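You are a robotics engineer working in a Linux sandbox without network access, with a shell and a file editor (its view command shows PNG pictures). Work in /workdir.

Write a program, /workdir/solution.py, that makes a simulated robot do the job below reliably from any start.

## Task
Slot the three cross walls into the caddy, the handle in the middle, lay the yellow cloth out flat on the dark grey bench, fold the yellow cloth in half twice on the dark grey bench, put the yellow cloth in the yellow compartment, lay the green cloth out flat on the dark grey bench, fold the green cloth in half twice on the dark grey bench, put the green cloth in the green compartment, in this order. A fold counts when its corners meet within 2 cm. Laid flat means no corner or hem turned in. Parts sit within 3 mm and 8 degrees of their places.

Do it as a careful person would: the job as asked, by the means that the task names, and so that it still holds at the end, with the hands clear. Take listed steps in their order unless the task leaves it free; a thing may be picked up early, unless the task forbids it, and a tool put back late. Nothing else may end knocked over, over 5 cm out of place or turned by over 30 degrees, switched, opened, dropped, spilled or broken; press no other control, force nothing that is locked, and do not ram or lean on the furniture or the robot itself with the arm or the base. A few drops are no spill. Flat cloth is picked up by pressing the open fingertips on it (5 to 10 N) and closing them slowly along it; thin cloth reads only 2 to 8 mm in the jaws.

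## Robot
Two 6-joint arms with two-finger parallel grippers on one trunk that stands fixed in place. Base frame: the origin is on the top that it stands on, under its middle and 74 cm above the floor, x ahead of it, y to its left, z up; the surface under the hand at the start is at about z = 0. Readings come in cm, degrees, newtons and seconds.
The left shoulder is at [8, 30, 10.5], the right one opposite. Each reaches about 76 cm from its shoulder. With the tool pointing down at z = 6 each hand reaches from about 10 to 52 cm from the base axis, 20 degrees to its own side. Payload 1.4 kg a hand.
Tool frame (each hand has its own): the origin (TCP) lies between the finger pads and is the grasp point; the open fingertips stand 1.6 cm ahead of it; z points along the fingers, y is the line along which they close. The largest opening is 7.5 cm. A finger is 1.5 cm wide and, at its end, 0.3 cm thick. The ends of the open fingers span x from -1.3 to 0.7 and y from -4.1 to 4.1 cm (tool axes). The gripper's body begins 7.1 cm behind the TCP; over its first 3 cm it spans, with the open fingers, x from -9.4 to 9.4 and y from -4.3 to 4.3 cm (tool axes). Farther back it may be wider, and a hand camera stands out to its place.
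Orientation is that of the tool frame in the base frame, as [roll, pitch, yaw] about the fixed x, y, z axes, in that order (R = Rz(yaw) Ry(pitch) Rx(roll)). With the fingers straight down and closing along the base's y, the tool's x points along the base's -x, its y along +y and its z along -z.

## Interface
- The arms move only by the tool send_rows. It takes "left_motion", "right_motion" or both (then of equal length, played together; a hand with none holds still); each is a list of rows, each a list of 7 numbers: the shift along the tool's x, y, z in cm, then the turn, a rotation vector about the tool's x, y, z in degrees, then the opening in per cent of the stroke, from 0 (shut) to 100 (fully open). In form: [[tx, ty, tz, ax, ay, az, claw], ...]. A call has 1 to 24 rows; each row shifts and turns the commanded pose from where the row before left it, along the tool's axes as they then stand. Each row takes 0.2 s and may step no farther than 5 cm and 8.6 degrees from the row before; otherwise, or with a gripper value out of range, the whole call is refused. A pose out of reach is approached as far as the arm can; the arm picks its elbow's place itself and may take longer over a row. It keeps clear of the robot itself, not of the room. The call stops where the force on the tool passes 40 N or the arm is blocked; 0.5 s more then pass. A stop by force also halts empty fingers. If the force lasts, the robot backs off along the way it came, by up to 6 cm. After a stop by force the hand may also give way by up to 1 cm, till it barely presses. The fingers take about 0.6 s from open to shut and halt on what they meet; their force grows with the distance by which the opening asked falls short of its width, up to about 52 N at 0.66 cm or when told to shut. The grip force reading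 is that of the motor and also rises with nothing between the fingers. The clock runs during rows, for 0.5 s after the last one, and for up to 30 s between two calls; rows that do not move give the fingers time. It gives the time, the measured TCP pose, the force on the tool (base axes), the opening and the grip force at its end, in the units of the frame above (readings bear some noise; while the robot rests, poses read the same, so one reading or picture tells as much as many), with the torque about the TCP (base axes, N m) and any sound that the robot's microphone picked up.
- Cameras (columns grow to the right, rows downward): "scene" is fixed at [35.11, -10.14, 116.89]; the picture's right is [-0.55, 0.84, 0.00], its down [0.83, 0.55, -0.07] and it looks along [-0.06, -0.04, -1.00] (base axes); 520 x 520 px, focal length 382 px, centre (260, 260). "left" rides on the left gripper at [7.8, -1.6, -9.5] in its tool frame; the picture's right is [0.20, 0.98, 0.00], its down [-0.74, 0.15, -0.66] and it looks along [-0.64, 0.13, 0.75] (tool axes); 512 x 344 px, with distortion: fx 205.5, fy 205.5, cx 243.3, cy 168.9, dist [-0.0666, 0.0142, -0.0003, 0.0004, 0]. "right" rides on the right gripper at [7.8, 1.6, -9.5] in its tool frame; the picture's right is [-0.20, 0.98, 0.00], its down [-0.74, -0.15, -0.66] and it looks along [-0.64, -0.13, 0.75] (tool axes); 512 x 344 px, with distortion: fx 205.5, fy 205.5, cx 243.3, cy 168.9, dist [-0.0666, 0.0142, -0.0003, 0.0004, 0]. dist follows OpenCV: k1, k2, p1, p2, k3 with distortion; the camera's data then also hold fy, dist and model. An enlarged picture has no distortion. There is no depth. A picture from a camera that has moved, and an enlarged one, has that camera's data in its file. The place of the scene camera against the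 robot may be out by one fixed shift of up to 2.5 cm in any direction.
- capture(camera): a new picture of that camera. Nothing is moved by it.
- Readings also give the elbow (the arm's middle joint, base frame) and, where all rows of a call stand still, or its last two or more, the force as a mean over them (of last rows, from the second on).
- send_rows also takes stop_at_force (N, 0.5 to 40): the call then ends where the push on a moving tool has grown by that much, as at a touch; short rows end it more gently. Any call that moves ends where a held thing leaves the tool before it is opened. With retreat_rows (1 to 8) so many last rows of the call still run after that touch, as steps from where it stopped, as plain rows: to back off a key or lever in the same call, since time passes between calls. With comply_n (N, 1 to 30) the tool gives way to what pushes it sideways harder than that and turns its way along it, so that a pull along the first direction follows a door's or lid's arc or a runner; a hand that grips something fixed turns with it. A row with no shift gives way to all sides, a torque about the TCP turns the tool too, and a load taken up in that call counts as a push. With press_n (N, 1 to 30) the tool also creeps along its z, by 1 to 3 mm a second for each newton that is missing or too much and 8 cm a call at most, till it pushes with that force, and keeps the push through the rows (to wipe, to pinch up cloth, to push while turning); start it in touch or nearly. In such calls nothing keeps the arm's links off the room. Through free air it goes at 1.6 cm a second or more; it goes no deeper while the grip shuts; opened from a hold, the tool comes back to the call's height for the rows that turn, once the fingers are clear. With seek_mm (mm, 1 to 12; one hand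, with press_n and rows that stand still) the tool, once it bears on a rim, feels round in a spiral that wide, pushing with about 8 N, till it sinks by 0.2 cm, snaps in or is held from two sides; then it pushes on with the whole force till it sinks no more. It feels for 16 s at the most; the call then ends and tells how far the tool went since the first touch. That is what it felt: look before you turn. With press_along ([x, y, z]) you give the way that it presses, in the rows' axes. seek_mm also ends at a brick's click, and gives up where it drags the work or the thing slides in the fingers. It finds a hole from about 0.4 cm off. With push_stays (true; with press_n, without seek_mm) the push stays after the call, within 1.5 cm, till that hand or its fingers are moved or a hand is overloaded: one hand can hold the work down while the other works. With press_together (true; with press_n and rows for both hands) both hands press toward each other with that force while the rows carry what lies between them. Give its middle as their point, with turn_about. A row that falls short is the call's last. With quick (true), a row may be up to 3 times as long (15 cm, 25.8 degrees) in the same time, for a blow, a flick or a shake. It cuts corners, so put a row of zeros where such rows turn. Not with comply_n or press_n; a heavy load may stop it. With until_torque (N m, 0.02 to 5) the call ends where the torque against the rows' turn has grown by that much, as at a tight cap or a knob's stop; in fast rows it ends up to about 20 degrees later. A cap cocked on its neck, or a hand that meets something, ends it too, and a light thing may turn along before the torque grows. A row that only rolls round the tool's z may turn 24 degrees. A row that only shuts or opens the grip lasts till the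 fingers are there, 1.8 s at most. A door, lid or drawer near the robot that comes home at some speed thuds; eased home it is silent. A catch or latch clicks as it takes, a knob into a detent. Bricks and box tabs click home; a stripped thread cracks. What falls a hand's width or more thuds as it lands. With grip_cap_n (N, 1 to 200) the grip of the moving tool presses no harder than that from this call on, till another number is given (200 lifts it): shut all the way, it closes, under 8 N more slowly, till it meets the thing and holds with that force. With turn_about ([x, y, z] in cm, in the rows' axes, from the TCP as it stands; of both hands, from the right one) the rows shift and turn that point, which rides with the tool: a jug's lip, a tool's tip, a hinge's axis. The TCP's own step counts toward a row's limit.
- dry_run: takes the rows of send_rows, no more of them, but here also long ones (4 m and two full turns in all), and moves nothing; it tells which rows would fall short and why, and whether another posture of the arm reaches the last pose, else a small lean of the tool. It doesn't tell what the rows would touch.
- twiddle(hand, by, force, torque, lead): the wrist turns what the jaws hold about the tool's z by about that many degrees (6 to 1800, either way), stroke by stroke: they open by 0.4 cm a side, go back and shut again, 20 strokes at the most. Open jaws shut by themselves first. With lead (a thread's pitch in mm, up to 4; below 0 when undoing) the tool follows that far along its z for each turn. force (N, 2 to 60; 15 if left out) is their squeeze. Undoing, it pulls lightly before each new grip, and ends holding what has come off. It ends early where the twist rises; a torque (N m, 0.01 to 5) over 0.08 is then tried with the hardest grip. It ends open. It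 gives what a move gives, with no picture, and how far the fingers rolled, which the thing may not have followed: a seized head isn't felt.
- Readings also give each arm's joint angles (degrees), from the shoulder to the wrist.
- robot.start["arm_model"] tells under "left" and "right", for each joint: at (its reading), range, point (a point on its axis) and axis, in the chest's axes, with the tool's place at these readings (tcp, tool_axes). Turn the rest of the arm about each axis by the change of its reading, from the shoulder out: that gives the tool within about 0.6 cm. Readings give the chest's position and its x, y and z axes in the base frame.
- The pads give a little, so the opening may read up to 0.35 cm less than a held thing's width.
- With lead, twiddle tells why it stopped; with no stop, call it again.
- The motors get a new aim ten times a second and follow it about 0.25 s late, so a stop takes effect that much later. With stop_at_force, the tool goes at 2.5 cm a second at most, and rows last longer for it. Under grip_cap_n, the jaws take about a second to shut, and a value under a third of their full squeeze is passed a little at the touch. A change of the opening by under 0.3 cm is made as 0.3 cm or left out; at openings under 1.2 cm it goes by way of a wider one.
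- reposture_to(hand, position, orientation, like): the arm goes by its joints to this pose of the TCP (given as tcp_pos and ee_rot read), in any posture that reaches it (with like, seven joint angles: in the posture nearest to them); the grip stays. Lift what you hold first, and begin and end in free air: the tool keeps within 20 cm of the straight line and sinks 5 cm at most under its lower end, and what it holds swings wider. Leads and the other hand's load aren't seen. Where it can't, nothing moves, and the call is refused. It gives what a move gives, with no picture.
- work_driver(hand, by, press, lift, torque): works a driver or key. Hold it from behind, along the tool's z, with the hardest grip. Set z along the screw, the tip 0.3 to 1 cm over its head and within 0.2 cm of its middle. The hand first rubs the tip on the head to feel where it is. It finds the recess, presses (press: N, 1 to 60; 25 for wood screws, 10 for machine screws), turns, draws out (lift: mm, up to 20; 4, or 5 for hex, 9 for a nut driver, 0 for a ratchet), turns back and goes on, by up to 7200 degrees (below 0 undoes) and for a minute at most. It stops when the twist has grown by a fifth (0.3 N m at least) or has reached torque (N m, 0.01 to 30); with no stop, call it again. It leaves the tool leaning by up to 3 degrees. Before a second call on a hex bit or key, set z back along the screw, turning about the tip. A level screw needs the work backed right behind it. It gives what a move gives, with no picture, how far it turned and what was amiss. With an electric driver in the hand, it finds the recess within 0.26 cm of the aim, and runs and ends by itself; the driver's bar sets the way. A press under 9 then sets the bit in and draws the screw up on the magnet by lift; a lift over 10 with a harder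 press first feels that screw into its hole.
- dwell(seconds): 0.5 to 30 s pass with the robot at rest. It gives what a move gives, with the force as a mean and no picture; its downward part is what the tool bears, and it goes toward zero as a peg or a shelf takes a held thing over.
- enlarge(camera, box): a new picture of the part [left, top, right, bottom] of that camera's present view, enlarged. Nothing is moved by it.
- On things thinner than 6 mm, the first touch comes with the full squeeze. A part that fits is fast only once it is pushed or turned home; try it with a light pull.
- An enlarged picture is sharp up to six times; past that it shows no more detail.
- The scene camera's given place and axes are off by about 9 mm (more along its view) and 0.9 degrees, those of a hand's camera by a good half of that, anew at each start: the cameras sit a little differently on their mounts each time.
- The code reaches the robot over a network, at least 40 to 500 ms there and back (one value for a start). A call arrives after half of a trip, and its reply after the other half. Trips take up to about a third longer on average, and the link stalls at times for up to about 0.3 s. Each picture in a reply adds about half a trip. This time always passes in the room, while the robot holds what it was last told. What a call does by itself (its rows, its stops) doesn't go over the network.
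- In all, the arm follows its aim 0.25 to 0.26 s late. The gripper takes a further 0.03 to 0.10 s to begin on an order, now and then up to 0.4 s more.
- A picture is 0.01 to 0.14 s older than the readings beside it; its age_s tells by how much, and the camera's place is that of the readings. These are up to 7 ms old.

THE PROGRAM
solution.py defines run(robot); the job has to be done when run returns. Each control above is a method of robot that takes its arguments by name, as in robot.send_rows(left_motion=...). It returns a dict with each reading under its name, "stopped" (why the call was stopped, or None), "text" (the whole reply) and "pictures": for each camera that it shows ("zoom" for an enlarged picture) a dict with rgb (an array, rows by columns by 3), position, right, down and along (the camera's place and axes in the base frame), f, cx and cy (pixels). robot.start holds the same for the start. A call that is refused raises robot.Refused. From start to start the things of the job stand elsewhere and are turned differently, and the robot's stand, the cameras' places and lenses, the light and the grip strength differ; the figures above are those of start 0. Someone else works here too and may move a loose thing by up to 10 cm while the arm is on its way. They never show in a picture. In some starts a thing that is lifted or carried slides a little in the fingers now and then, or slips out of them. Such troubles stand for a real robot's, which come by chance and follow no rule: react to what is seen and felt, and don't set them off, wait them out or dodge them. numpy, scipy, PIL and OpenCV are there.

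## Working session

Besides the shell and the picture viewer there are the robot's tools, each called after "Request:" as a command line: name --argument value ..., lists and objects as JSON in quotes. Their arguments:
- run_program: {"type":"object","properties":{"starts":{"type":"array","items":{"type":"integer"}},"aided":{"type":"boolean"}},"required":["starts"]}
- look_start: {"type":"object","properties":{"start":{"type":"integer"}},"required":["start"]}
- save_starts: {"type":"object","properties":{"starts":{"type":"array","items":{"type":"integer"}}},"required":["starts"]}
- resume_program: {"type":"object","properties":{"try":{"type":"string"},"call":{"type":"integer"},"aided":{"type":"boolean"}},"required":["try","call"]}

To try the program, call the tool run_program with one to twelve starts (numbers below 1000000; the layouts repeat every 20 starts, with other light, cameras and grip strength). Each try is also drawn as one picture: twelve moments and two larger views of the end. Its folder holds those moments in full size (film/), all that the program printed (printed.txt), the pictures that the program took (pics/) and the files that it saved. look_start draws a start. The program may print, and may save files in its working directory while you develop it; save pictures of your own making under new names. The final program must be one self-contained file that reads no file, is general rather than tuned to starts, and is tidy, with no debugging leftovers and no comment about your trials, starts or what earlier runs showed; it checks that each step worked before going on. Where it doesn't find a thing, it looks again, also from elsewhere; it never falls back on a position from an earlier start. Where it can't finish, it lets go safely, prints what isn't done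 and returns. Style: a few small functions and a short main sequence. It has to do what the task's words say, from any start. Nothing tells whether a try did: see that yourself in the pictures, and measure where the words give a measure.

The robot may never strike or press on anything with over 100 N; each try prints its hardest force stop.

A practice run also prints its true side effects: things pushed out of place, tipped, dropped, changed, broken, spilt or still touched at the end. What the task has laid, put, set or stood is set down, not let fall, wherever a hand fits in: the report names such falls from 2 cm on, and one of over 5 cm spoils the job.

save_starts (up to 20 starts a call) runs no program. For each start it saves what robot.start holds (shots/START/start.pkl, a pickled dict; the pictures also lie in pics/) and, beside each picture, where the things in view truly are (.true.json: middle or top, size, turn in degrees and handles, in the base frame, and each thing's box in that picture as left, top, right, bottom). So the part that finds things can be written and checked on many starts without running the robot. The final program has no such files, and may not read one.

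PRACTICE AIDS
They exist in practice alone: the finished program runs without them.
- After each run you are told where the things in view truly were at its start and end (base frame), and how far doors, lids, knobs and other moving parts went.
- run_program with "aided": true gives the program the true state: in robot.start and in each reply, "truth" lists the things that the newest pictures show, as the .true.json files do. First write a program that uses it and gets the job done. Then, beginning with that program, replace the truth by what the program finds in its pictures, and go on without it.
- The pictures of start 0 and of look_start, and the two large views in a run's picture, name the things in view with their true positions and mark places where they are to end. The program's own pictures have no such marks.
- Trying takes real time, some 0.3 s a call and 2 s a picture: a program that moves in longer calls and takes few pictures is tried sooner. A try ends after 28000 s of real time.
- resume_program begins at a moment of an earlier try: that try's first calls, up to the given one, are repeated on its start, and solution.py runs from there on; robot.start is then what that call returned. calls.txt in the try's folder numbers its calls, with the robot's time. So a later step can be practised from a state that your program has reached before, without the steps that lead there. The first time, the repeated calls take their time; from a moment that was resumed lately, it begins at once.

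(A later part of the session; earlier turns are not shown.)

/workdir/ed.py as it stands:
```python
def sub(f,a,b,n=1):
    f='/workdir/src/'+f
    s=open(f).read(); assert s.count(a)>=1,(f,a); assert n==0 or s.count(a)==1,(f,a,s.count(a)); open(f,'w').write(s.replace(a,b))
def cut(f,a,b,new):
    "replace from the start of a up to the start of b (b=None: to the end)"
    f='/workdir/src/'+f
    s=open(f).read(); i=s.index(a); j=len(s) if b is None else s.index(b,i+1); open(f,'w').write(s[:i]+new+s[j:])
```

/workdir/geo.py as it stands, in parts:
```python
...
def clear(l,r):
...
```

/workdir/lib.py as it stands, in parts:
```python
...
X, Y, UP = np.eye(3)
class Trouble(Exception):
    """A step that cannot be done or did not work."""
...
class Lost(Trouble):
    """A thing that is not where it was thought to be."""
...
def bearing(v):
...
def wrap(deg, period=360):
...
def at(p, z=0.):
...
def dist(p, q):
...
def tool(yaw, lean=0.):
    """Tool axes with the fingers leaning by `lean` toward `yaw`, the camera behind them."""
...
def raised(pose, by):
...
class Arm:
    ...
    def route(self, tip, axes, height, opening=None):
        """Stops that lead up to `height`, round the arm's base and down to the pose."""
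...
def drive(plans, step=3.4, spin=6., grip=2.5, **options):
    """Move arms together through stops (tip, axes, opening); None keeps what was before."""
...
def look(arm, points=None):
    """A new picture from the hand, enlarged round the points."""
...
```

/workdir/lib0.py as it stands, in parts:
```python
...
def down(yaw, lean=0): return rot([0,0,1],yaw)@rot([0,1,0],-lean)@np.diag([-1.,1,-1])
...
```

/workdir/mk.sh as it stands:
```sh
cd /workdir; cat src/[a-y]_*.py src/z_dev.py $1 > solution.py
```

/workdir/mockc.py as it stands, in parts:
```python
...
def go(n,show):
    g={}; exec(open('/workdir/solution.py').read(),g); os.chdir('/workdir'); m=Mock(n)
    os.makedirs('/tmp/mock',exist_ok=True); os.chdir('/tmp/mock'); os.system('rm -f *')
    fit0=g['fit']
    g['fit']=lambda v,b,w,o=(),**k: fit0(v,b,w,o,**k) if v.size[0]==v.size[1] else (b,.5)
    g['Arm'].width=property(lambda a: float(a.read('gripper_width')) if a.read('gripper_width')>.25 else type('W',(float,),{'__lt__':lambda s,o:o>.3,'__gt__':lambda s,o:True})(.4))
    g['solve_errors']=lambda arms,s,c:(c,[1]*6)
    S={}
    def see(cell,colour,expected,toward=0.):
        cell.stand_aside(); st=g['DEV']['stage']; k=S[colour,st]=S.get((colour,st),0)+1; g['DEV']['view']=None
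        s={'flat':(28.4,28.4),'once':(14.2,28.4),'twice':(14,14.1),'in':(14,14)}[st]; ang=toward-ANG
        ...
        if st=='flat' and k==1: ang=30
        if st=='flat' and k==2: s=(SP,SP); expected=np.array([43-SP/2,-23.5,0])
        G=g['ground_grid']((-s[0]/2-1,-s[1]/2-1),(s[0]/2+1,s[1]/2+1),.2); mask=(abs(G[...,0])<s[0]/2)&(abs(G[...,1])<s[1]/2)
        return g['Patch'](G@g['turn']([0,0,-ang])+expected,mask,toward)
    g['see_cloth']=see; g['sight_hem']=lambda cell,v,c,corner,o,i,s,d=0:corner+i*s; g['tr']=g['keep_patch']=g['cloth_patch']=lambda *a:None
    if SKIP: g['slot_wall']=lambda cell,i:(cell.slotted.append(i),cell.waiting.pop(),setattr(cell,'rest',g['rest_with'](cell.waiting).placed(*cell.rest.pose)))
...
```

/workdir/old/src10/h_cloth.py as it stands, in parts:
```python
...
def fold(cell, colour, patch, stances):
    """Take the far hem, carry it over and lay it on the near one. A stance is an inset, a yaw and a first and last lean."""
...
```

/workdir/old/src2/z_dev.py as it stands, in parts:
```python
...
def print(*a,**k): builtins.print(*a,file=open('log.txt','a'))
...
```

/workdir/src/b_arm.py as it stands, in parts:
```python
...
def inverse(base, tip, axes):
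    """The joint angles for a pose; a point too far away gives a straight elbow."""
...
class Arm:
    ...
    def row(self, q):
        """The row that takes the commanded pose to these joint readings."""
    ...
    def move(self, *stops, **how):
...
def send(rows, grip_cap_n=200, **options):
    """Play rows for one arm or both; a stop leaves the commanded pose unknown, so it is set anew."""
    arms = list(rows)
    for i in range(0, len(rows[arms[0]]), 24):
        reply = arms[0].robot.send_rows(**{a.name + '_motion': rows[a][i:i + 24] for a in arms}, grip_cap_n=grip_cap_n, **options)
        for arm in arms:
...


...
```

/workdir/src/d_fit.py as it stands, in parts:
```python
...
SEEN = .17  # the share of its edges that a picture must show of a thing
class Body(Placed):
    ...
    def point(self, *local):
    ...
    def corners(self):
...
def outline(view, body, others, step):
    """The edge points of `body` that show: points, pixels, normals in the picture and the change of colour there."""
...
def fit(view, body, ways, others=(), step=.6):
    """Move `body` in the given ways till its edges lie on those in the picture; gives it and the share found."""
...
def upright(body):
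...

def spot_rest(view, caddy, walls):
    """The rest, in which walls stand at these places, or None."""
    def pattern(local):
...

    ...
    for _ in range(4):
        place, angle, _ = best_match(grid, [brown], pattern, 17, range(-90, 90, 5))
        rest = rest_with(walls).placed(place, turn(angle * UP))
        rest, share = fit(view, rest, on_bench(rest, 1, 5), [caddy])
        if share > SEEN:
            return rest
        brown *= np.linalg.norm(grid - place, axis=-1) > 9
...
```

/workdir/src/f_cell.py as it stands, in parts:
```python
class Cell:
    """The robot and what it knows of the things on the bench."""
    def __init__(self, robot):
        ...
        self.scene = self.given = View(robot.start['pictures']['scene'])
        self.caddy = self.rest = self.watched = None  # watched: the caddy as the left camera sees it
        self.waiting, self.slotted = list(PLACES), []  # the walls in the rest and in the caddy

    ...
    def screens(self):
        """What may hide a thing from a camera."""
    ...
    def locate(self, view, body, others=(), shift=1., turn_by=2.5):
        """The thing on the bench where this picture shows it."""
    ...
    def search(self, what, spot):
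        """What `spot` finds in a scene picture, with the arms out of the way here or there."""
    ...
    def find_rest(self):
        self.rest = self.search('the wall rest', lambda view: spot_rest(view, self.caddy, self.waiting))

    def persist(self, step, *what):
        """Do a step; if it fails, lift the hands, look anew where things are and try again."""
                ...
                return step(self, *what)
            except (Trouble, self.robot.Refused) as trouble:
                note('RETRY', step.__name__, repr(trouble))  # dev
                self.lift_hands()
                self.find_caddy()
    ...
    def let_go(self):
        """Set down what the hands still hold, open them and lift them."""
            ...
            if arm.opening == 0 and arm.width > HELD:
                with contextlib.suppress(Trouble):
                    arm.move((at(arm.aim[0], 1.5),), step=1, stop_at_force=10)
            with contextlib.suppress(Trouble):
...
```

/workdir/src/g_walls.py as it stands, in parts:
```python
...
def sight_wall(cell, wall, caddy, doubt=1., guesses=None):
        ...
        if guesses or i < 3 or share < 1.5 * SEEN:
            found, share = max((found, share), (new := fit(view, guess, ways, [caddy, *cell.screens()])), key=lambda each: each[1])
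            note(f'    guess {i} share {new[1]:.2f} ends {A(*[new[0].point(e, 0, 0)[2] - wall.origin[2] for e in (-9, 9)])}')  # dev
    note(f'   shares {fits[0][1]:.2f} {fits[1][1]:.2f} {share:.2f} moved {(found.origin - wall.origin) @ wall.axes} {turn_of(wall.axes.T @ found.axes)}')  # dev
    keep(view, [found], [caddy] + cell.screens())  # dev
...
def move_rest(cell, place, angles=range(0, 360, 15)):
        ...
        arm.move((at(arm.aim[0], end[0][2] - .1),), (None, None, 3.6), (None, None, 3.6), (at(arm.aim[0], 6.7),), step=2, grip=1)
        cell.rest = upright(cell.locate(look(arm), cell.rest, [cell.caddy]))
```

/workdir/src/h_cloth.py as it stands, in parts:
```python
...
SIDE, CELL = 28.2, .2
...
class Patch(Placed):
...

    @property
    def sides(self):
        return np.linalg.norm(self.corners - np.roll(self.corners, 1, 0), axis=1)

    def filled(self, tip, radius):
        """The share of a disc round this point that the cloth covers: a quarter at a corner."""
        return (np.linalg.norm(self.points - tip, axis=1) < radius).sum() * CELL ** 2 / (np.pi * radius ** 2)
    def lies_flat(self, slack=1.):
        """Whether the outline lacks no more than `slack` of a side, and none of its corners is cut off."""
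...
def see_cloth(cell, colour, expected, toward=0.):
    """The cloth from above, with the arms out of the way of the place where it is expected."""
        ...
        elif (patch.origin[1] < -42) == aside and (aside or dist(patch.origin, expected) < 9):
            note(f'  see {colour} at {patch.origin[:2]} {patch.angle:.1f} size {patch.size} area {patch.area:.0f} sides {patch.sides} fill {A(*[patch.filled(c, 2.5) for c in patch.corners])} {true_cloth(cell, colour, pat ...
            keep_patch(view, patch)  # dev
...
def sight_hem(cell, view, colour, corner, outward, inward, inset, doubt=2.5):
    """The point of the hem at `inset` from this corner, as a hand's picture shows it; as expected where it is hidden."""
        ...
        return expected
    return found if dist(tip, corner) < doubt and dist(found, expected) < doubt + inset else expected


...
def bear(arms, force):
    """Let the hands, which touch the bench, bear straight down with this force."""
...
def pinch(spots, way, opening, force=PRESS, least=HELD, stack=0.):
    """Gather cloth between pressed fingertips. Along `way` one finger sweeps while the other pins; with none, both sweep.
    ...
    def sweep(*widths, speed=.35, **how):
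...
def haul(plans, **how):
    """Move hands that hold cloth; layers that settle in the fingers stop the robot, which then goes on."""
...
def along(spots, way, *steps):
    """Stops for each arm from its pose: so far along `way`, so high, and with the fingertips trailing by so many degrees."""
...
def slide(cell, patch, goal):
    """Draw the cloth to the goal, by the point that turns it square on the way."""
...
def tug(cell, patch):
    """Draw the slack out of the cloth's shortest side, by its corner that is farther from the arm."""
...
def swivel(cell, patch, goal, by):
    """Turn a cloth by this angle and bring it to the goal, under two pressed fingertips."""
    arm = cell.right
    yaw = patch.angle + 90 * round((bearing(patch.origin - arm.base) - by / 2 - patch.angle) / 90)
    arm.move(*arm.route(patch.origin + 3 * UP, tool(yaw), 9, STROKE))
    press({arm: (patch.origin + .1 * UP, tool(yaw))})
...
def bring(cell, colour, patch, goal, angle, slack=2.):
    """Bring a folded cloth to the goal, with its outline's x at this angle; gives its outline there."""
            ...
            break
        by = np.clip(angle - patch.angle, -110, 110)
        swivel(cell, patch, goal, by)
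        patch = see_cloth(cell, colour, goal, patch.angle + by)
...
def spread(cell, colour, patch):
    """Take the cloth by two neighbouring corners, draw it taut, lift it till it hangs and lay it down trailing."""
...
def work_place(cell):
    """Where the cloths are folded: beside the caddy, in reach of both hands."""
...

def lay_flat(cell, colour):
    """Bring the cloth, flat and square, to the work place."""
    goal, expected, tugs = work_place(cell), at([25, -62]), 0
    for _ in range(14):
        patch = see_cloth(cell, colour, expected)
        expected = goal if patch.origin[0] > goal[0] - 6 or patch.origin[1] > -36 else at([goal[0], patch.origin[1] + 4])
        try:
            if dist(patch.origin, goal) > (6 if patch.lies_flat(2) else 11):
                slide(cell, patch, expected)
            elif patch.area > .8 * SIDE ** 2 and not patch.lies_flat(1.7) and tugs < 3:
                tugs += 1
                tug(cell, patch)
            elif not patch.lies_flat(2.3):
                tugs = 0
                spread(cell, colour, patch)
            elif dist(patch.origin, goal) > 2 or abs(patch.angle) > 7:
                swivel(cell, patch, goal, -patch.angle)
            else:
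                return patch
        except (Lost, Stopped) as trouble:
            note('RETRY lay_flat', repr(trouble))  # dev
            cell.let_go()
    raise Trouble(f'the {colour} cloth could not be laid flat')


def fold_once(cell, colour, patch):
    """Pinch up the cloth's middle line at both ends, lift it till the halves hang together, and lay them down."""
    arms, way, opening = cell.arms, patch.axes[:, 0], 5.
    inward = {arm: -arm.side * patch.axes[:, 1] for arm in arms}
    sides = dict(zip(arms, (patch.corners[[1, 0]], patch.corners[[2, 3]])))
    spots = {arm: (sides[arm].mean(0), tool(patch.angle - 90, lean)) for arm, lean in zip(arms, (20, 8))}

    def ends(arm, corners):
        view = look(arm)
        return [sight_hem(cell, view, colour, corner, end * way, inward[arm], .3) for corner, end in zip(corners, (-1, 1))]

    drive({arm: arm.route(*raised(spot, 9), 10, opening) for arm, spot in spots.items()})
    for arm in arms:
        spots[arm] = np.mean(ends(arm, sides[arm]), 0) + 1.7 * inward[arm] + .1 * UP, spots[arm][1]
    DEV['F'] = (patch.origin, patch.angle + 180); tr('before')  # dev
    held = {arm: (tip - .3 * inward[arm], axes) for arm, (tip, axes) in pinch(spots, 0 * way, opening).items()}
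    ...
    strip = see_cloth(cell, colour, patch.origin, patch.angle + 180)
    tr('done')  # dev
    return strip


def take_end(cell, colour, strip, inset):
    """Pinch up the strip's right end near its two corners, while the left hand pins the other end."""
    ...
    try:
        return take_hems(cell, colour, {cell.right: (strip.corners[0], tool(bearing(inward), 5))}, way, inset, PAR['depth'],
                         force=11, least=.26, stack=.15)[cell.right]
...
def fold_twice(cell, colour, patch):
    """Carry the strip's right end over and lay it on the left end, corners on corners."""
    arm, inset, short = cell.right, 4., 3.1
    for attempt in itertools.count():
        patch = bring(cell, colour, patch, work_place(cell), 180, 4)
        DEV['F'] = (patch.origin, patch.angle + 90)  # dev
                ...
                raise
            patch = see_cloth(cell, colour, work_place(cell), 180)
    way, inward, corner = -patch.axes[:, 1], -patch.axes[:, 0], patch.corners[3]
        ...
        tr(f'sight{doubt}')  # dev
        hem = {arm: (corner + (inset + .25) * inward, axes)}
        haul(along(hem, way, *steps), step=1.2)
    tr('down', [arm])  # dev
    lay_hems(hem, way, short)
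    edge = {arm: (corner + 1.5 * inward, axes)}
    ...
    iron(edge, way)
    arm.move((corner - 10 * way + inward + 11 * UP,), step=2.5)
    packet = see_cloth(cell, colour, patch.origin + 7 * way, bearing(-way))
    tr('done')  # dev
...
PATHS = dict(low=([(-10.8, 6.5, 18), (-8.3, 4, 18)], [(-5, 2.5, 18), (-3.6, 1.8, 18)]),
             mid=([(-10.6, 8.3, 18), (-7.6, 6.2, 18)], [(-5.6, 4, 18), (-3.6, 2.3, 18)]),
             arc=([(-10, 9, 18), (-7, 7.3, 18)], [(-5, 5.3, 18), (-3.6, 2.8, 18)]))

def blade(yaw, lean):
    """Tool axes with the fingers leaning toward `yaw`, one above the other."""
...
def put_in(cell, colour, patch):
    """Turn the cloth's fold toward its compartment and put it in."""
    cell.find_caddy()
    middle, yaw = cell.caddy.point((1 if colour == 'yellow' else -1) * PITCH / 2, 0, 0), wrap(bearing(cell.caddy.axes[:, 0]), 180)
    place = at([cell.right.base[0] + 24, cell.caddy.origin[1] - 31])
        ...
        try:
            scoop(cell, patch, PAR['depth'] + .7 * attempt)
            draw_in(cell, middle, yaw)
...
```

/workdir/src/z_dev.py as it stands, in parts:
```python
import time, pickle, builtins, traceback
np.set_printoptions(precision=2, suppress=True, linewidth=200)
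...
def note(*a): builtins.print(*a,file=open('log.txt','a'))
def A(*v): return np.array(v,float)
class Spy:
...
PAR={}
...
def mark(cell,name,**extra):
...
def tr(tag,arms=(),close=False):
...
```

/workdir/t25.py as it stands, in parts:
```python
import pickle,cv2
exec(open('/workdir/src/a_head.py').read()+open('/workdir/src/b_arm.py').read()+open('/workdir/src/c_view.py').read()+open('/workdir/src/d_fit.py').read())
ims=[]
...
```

View /workdir/v/m.png

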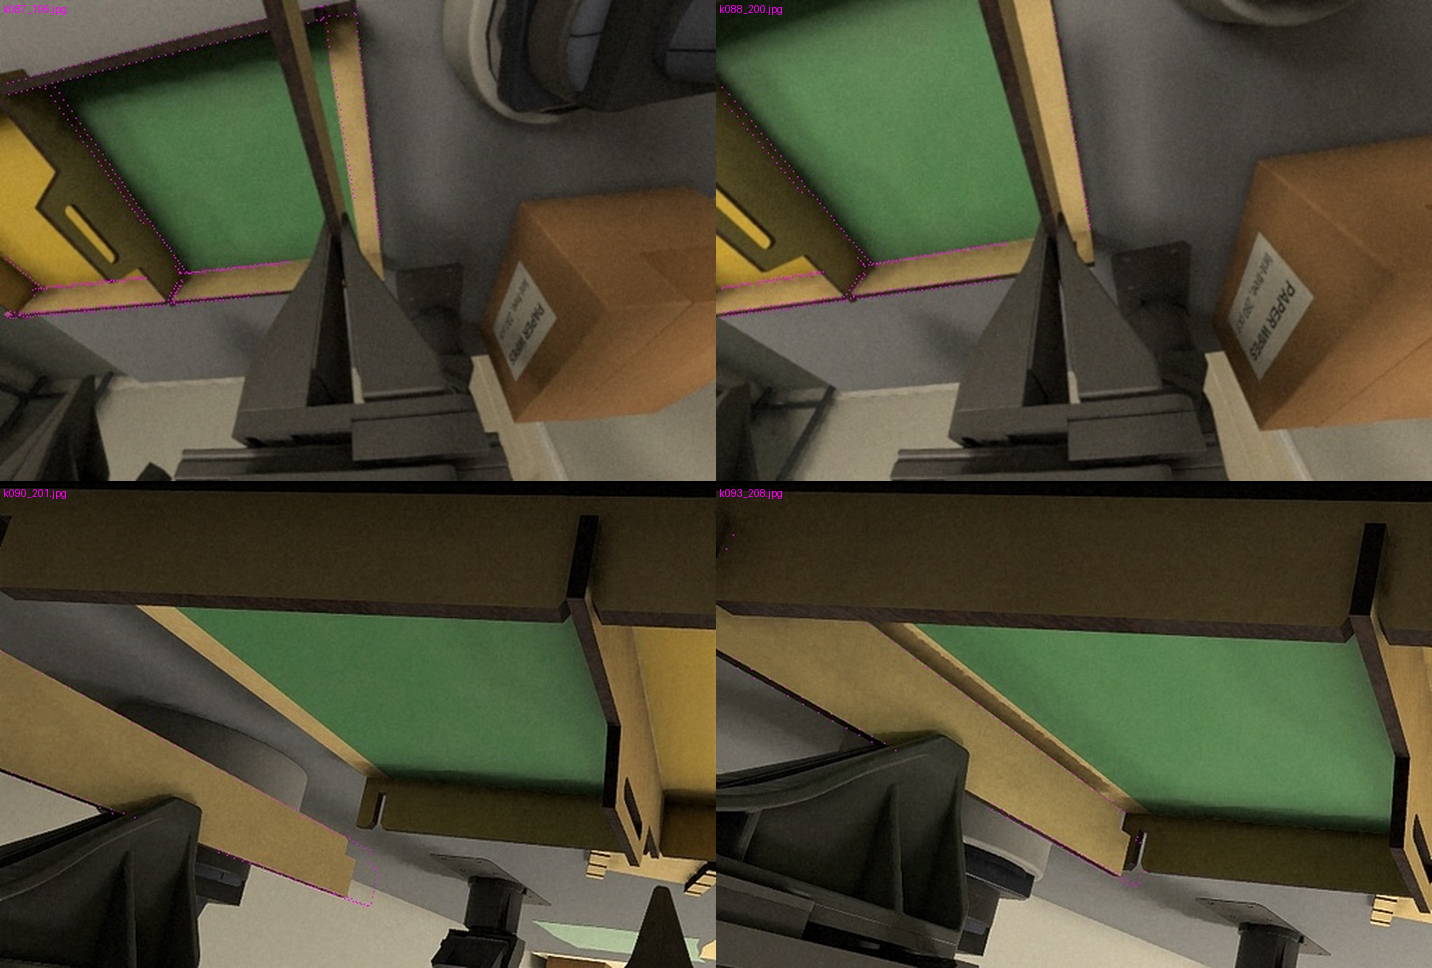

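```bash
cd /workdir; PYTHONPATH=. python3 - <<'E'
from ed import *
# rest search
sub('d_fit.py','''def spot_rest(view, caddy, walls):
    """The rest, in which walls stand at these places, or None."""''','''def spot_rest(view, caddy, walls, around):
    """The rest, in which walls stand at these places, turned by under a quarter from `around`; or None."""''')
sub('d_fit.py','pattern, 17, range(-90, 90, 5))','pattern, 17, around + np.arange(-90, 90, 5))')
sub('d_fit.py','''        if share > SEEN:
            return rest''','''        if share > (SEEN if walls else 2 * SEEN):
            return rest''')
sub('f_cell.py','''        self.rest = self.search('the wall rest', lambda view: spot_rest(view, self.caddy, self.waiting))
''','''        around = bearing(self.rest.axes[:, 0]) if self.rest else 0.
        self.rest = self.search('the wall rest', lambda view: spot_rest(view, self.caddy, self.waiting, around))
        self.home = self.home or self.rest
''')
sub('f_cell.py','''        self.caddy = self.rest = self.watched = None  # watched: the caddy as the left camera sees it
''','''        self.caddy = self.watched = None  # watched: the caddy as the left camera sees it
        self.rest = self.home = None  # home: the rest where it was first found
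''')
sub('f_cell.py','''            except (Trouble, self.robot.Refused) as trouble:
                note('RETRY', step.__name__, repr(trouble))  # dev
''','''            except (Trouble, self.robot.Refused):
                note('RETRY', step.__name__, repr(sys.exc_info()[1]))  # dev
''')
sub('g_walls.py','''            found, share = max((found, share), (new := fit(view, guess, ways, [caddy, *cell.screens()])), key=lambda each: each[1])
            note(f'    guess {i} share {new[1]:.2f} ends {A(*[new[0].point(e, 0, 0)[2] - wall.origin[2] for e in (-9, 9)])}')  # dev
''','''            found, share = max((found, share), fit(view, guess, ways, [caddy, *cell.screens()]), key=lambda each: each[1])
''')
sub('g_walls.py','''        cell.rest = upright(cell.locate(look(arm), cell.rest, [cell.caddy]))
''','''        cell.rest = upright(cell.locate(look(arm), cell.rest, [cell.caddy]))
    if dist(cell.rest.origin, place) > 2.5 or min(abs(wrap(bearing(cell.rest.axes[:, 0]) - angle)) for angle in angles) > 15:
        raise Lost('the wall rest did not get to its place')


def park_rest(cell):
    """Clear the bench for folding: the empty rest goes behind the right arm."""
    cell.persist(move_rest, at(cell.right.base - [16, 10.7, 0]))


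def return_rest(cell):
    cell.persist(move_rest, at(cell.home.origin), [bearing(cell.home.axes[:, 0])])
''')
sub('z_dev.py','import time, pickle','import sys, time, pickle')
# cloth
sub('h_cloth.py','''    def filled(self''','''    @property
    def bow(self):
        """How far the cloth's middle lies off that of its corners, along x and y: away from a hem that is hollow."""
        return (self.points.mean(0) - self.corners.mean(0)) @ self.axes[:, :2]

    def filled(self''')
sub('h_cloth.py',"area {patch.area:.0f} sides","area {patch.area:.0f} bow {patch.bow} sides")
sub('h_cloth.py','''    return found if dist(tip, corner) < doubt and dist(found, expected) < doubt + inset else expected
''','''    if dist(tip, corner) > doubt:
        raise Lost(f'a corner of the {colour} cloth is not where it was')
    return found if dist(found, expected) < doubt + inset else expected
''')
cut('h_cloth.py','def lay_flat','def take_end','''def lay_flat(cell, colour):
    """Bring the cloth, flat and square, to the work place. A hollow hem goes to the far side, to end on top of the fold."""
    goal, expected, tugs, quarters = work_place(cell), at([25, -62]), 0, 0
    for _ in range(18):
        patch = see_cloth(cell, colour, expected)
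        expected = goal if patch.origin[0] > goal[0] - 6 or patch.origin[1] > -36 else at([goal[0], patch.origin[1] + 4])
        try:
            if dist(patch.origin, goal) > (6 if patch.lies_flat(2) else 11):
                slide(cell, patch, expected)
            elif patch.area > .8 * SIDE ** 2 and not patch.lies_flat(1.7) and tugs < 3:
                tugs += 1
                tug(cell, patch)
            elif not patch.lies_flat(2.3):
                tugs = 0
                spread(cell, colour, patch)
            elif patch.bow[0] > -.15 and quarters < 3:
                quarters += 1
                swivel(cell, patch, goal, 90 - patch.angle)
            elif dist(patch.origin, goal) > 2 or abs(patch.angle) > 7:
                swivel(cell, patch, goal, -patch.angle)
            else:
                return patch
        except (Lost, Stopped):
            note('RETRY lay_flat', repr(sys.exc_info()[1]))  # dev
            cell.let_go()
    raise Trouble(f'the {colour} cloth could not be laid flat')


def check_fold(patch, size):
    """The outline of a folded cloth, which is to have this size."""
    if (patch.size > np.add(size, 2.4)).any() or patch.area < .85 * np.prod(size):
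        raise Lost('the fold is not even')
    return patch


def fold_once(cell, colour, patch):
    """Pinch up the cloth's middle line at both ends, lift it till the halves hang together, and lay them down.
    Gives the strip, with its x toward the hems."""
    arms, way, opening = cell.arms, -patch.axes[:, 0], 5.
    inward = {arm: -arm.side * patch.axes[:, 1] for arm in arms}
    sides = dict(zip(arms, (patch.corners[[0, 1]], patch.corners[[3, 2]])))
    spots = {arm: (sides[arm].mean(0), tool(patch.angle - 90, lean)) for arm, lean in zip(arms, (20, 8))}

    def ends(arm, corners):
        view = look(arm)
        return [sight_hem(cell, view, colour, corner, end * way, inward[arm], .3) for corner, end in zip(corners, (-1, 1))]

    drive({arm: arm.route(*raised(spot, 9), 10, opening) for arm, spot in spots.items()})
    for arm in arms:
        spots[arm] = np.mean(ends(arm, sides[arm]), 0) + 1.7 * inward[arm] + .1 * UP, spots[arm][1]
    DEV['F'] = (patch.origin, patch.angle); tr('before')  # dev
    held = {arm: (tip - .3 * inward[arm], axes) for arm, (tip, axes) in pinch(spots, 0 * way, opening).items()}
    tr('pinched', arms[:1])  # dev
    hang = (SIDE - opening) / 2
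    haul(along(held, way, (0, 4, 0), (0, 8, 4), (-3, hang + 1.5, 10), (-4, hang + 3, 12)), step=1.4)
    haul(along(held, way, (-2, hang + .8, 12), (2.5, hang - .8, 16), (6.5, hang - 3, 20), (11.5, 3, 20), (13.5, .8, 20)), step=1.2)
    drive(along(held, way, (14.7, 1.2, 20, 3)), grip=.8)
    drive(along({arm: (tip - inward[arm], axes) for arm, (tip, axes) in held.items()}, way, (14.4, 7, 10), (6, 10, 5)), step=2)
    strip = see_cloth(cell, colour, patch.origin + 7 * way)
    tr('done')  # dev
    return check_fold(strip, (SIDE / 2, SIDE))


''')
sub('h_cloth.py',"way, inset, PAR['depth'],","way, inset, 4.3,")
sub('h_cloth.py',"arm, inset, short = cell.right, 4., 3.1","arm, inset, short = cell.right, 4., 3.6")
sub('h_cloth.py',"patch = bring(cell, colour, patch, work_place(cell), 180, 4)","patch = bring(cell, colour, patch, work_place(cell), -180, 4)")
sub('h_cloth.py',"patch = see_cloth(cell, colour, work_place(cell), 180)","patch = see_cloth(cell, colour, work_place(cell), -180)")
sub('h_cloth.py',"(inset + .25) * inward","(inset + .45) * inward")
sub('h_cloth.py','''    tr('done')  # dev
    return packet
''','''    tr('done')  # dev
    return check_fold(packet, (SIDE / 2, SIDE / 2))
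''')
sub('h_cloth.py',"PAR['depth'] + .7 * attempt","3 + .7 * attempt")
sub('h_cloth.py','''        except (Lost, Stopped) as trouble:
            note('RETRY put_in', repr(trouble))  # dev''','''        except (Lost, Stopped):
            note('RETRY put_in', repr(sys.exc_info()[1]))  # dev''')
E
grep -n "PATHS\|PAR\[" src/*.py; grep -n "def pinch" -A32 src/h_cloth.py | grep -n sweep
```

```text
src/h_cloth.py:442:    for doubt, steps in zip((6, 2.5, 1.5), (*PATHS[PAR['path']], [(-short, 1.5, 18)])):
src/h_cloth.py:459:PATHS = dict(low=([(-10.8, 6.5, 18), (-8.3, 4, 18)], [(-5, 2.5, 18), (-3.6, 1.8, 18)]),
2:158-    """Gather cloth between pressed fingertips. Along `way` one finger sweeps while the other pins; with none, both sweep.
7:163-    def sweep(*widths, speed=.35, **how):
19:175-    sweep(*np.linspace(opening, 1.3, 4)[1:])
20:176-    sweep(0, speed=STROKE, grip_cap_n=GENTLE)
21:177-    sweep(0)
28:184-        sweep(opening, speed=.7)
```

```bash
cd /workdir; cat > src/i_main.py <<'E'


# ---------------------------------------------------------------- the job


def fold_cloth(cell, colour):
    """Lay a cloth flat and fold it twice; after a fold that failed it is laid flat anew. Gives its outline."""
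    for _ in range(3):
        try:
            stage(cell, colour, 'flat')  # dev
            patch = lay_flat(cell, colour)
            stage(cell, colour, 'once', p=patch)  # dev
            strip = fold_once(cell, colour, patch)
            stage(cell, colour, 'twice', p=strip)  # dev
            return fold_twice(cell, colour, strip)
        except (Lost, Stopped):
            note('RETRY fold', repr(sys.exc_info()[1]))  # dev
            cell.let_go()
    raise Trouble(f'the {colour} cloth could not be folded')


def stow_cloth(cell, colour):
    put_in(cell, colour, fold_cloth(cell, colour))


STEPS = [('measure the arms and cameras', survey),
         ('find the walls', Cell.find_rest),
         ('slot the handle wall', slot_wall, 0),
         ('slot the far end wall', slot_wall, 1),
         ('slot the near end wall', slot_wall, -1),
         ('move the wall rest aside', park_rest),
         ('fold and put away the yellow cloth', stow_cloth, 'yellow'),
         ('fold and put away the green cloth', stow_cloth, 'green'),
         ('put the wall rest back', return_rest),
         ('draw the hands clear', Cell.stand_aside)]


def run(robot):
    cell = Cell(robot)
    DEV['cell'] = cell  # dev
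    for done, (_, step, *what) in enumerate(STEPS):
        try:
            step(cell, *what)
        except Exception as trouble:
            note('TROUBLE', traceback.format_exc())  # dev
            print(f'Gave up: {trouble}. Not done:', ', '.join(name for name, *_ in STEPS[done:]))
            cell.let_go()
            return
    mark(cell, 'end')  # dev
    print('All done.')
E
PYTHONPATH=. python3 - <<'E'
from ed import *
sub('h_cloth.py','''    """Turn the cloth's fold toward its compartment and put it in."""
''','''    """Turn the cloth's fold toward its compartment and put it in."""
    stage(cell, colour, 'in', p=patch)  # dev
''')
sub('h_cloth.py','''    for doubt, steps in zip((6, 2.5, 1.5), (*PATHS[PAR['path']], [(-short, 1.5, 18)])):
''','''    for doubt, *steps in ((6, (-10.6, 8.3, 18), (-7.6, 6.2, 18)), (2.5, (-5.8, 4, 18), (-4, 2.3, 18)), (1.5, (-short, 1.5, 18))):
''')
cut('h_cloth.py','PATHS = dict','def blade','')
sub('h_cloth.py','''    arm.move((corner - 10 * way + inward + 11 * UP,), step=2.5)
''','''    tr('ironed', [arm]); crease_test(cell, arm, corner, way, inward, axes)  # dev
    arm.move((corner - 10 * way + inward + 11 * UP,), step=2.5)
''')
sub('h_cloth.py','''    sweep(0)
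''','''    if stack: DEV['cap'] = PAR.get('cap', 200)  # dev
    sweep(0)
''')
sub('h_cloth.py','''    tr('down', [arm])  # dev
''','''    tr('down', [arm]); DEV['cap'] = 200  # dev
''')
sub('b_arm.py','''    arms = list(rows)
''','''    arms = list(rows)
    if [a.name for a in arms] == ['right'] and arms[0].opening == 0: grip_cap_n = min(grip_cap_n, DEV.get('cap', 200))  # dev
''')
sub('f_cell.py','''            with contextlib.suppress(Trouble):
                    arm.move((at(arm.aim[0], 1.5),)''','''            with contextlib.suppress(Trouble, self.robot.Refused):
                    arm.move((at(arm.aim[0], 1.5),)''')
sub('f_cell.py','''            with contextlib.suppress(Trouble):
                arm.move((None, None, max''','''            with contextlib.suppress(Trouble, self.robot.Refused):
                arm.move((None, None, max''')
sub('f_cell.py','''            with contextlib.suppress(Trouble):
                arm.move((at(arm.aim[0], max(''','''            with contextlib.suppress(Trouble, self.robot.Refused):
                arm.move((at(arm.aim[0], max(''')
E
cat >> src/z_dev.py <<'E'
CHOICES={}
def stage(cell,colour,name,**extra):
    DEV['colour'],DEV['stage'],DEV['cap']=colour,name,200; PAR.clear()
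    PAR.update({k:v[DEV['rng'].integers(len(v))] for k,v in CHOICES.get(name,{}).items()}); note('PAR',name,PAR)
    mark(cell,colour+'_'+name,**extra)
main=run
def run(robot):
    DEV['rng']=np.random.default_rng(int(robot.start['pictures']['scene']['rgb'].astype(int).sum()))
    main(Spy(robot))
E
cat > e42.py <<'E'
CHOICES['twice']=dict(cap=[200,10])
def crease_test(cell,arm,corner,way,inward,axes):
    for side in (1.,3.3):
        spot={arm:(corner+side*inward,axes)}
        drive(along(spot,way,(-1.8,3,0,2.),(-1.8,1.6,0,2.)),step=1.5)
        drive(along(spot,way,(-1.8,.4,0,2.)),step=.3)
        bear(spot,14); send({arm:[arm.row(inverse(arm.base,*arm.command))]*15}); bear(spot,0)
        drive(along(spot,way,(-1.8,4,0,2.)),step=1.5)
E
bash mk.sh e42.py; sed -i "s/g\['see_cloth'\]=see;/g['see_cloth']=see; g['Patch'].bow=(-.4,.3);/; s/if st=='flat' and k==2: s=(SP,SP)/if st=='twice' and k<=2: s=(14.2,28.4)\n        if st=='flat' and k==2: s=(SP,SP)/" mockc.py; SP=28.4 timeout 500 python3 mockc.py 1500 0 1 3 7
```

```text
All done.
0 == move rest [ 22.3  -14.16   0.75] [ -0.     0.   -30.38] -> [ -5.84 -43.1    0.75] [ -0.     0.   -12.12]
## yellow_flat call 155 t=201.2
## yellow_once call 179 t=249.8
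## yellow_twice call 202 t=292.4
## yellow_in call 297 t=470.4
## green_flat call 359 t=601.8
## green_once call 383 t=647.2
## green_twice call 406 t=689.8
## green_in call 501 t=867.8
== move rest [ -5.52 -43.07   0.75] [ -0.     0.   -10.26] -> [ 22.3  -14.16   0.75] [ -0.     0.   -30.38]
## end call 577 t=1034.4

All done.
1 == move rest [ 15.3  -13.48   0.75] [-0.    0.   -5.36] -> [ -5.84 -43.1    0.75] [ -0.     0.   -12.12]
## yellow_flat call 156 t=205.0
## yellow_once call 180 t=253.6
## yellow_twice call 203 t=296.2
## yellow_in call 298 t=474.2
## green_flat call 360 t=606.8
## green_once call 384 t=652.2
## green_twice call 407 t=694.8
## green_in call 502 t=872.8
== move rest [ -5.63 -43.01   0.75] [ -0.    0.  -12.3] -> [ 15.3  -13.48   0.75] [-0.    0.   -5.36]
## end call 578 t=1038.6

All done.
3 == move rest [ 21.58 -15.34   0.75] [ -0.     0.   -28.75] -> [ -5.84 -43.1    0.75] [ -0.     0.   -12.12]
## yellow_flat call 155 t=203.4
## yellow_once call 179 t=252.2
## yellow_twice call 202 t=294.8
## yellow_in call 297 t=472.6
## green_flat call 358 t=599.6
## green_once call 382 t=645.2
## green_twice call 405 t=687.8
## green_in call 500 t=865.6
== move rest [ -5.52 -43.07   0.75] [ -0.     0.   -10.26] -> [ 21.58 -15.34   0.75] [ -0.     0.   -28.75]
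## end call 575 t=1027.8

All done.
7 == move rest [ 20.82 -16.72   0.75] [ -0.     0.   -82.87] -> [ -5.2  -40.7    0.75] [ -0.     0.   -46.31]
## yellow_flat call 152 t=193.4
## yellow_once call 176 t=241.8
## yellow_twice call 199 t=284.4
## yellow_in call 294 t=462.4
## green_flat call 355 t=593.6
## green_once call 379 t=638.8
## green_twice call 402 t=681.4
## green_in call 497 t=859.4
== move rest [ -5.37 -40.27   0.75] [ -0.     0.   -46.78] -> [ 20.82 -16.72   0.75] [ -0.     0.   -82.87]
## end call 573 t=1029.2
```

```bash
cd /workdir; PYTHONPATH=. python3 - <<'E'
from ed import *
sub('h_cloth.py','''    arm = cell.right
    yaw = patch.angle + 90 * round((bearing(patch.origin - arm.base) - by / 2 - patch.angle) / 90)
''','''    arm, period = cell.right, 180 if patch.size[1] > 1.4 * patch.size[0] else 90
    yaw = patch.angle + period * round((bearing(patch.origin - arm.base) - by / 2 - patch.angle) / period)
''')
sub('h_cloth.py','''        by = np.clip(angle - patch.angle, -110, 110)
''','''        by = (angle - patch.angle) / (1 if abs(angle - patch.angle) < 110 else 2)
''')
E
bash mk.sh e42.py; SP=28.4 timeout 500 python3 mockc.py 200 2 12
```

```text
All done.
2 641.6
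## green_twice call 404 t=684.2
## green_in call 498 t=859.2
== move rest [ -4.88 -40.65   0.75] [ -0.     0.   -44.68] -> [ 27.2  -21.75   0.75] [ -0.     0.   -45.99]
## end call 573 t=1021.2

All done.
12 .6
## green_twice call 401 t=681.2
## green_in call 495 t=856.0
== move rest [ -5.37 -40.27   0.75] [ -0.     0.   -46.78] -> [ 23.65 -27.98   0.75] [  -0.      0.   -106.37]
## end call 571 t=1023.4
```

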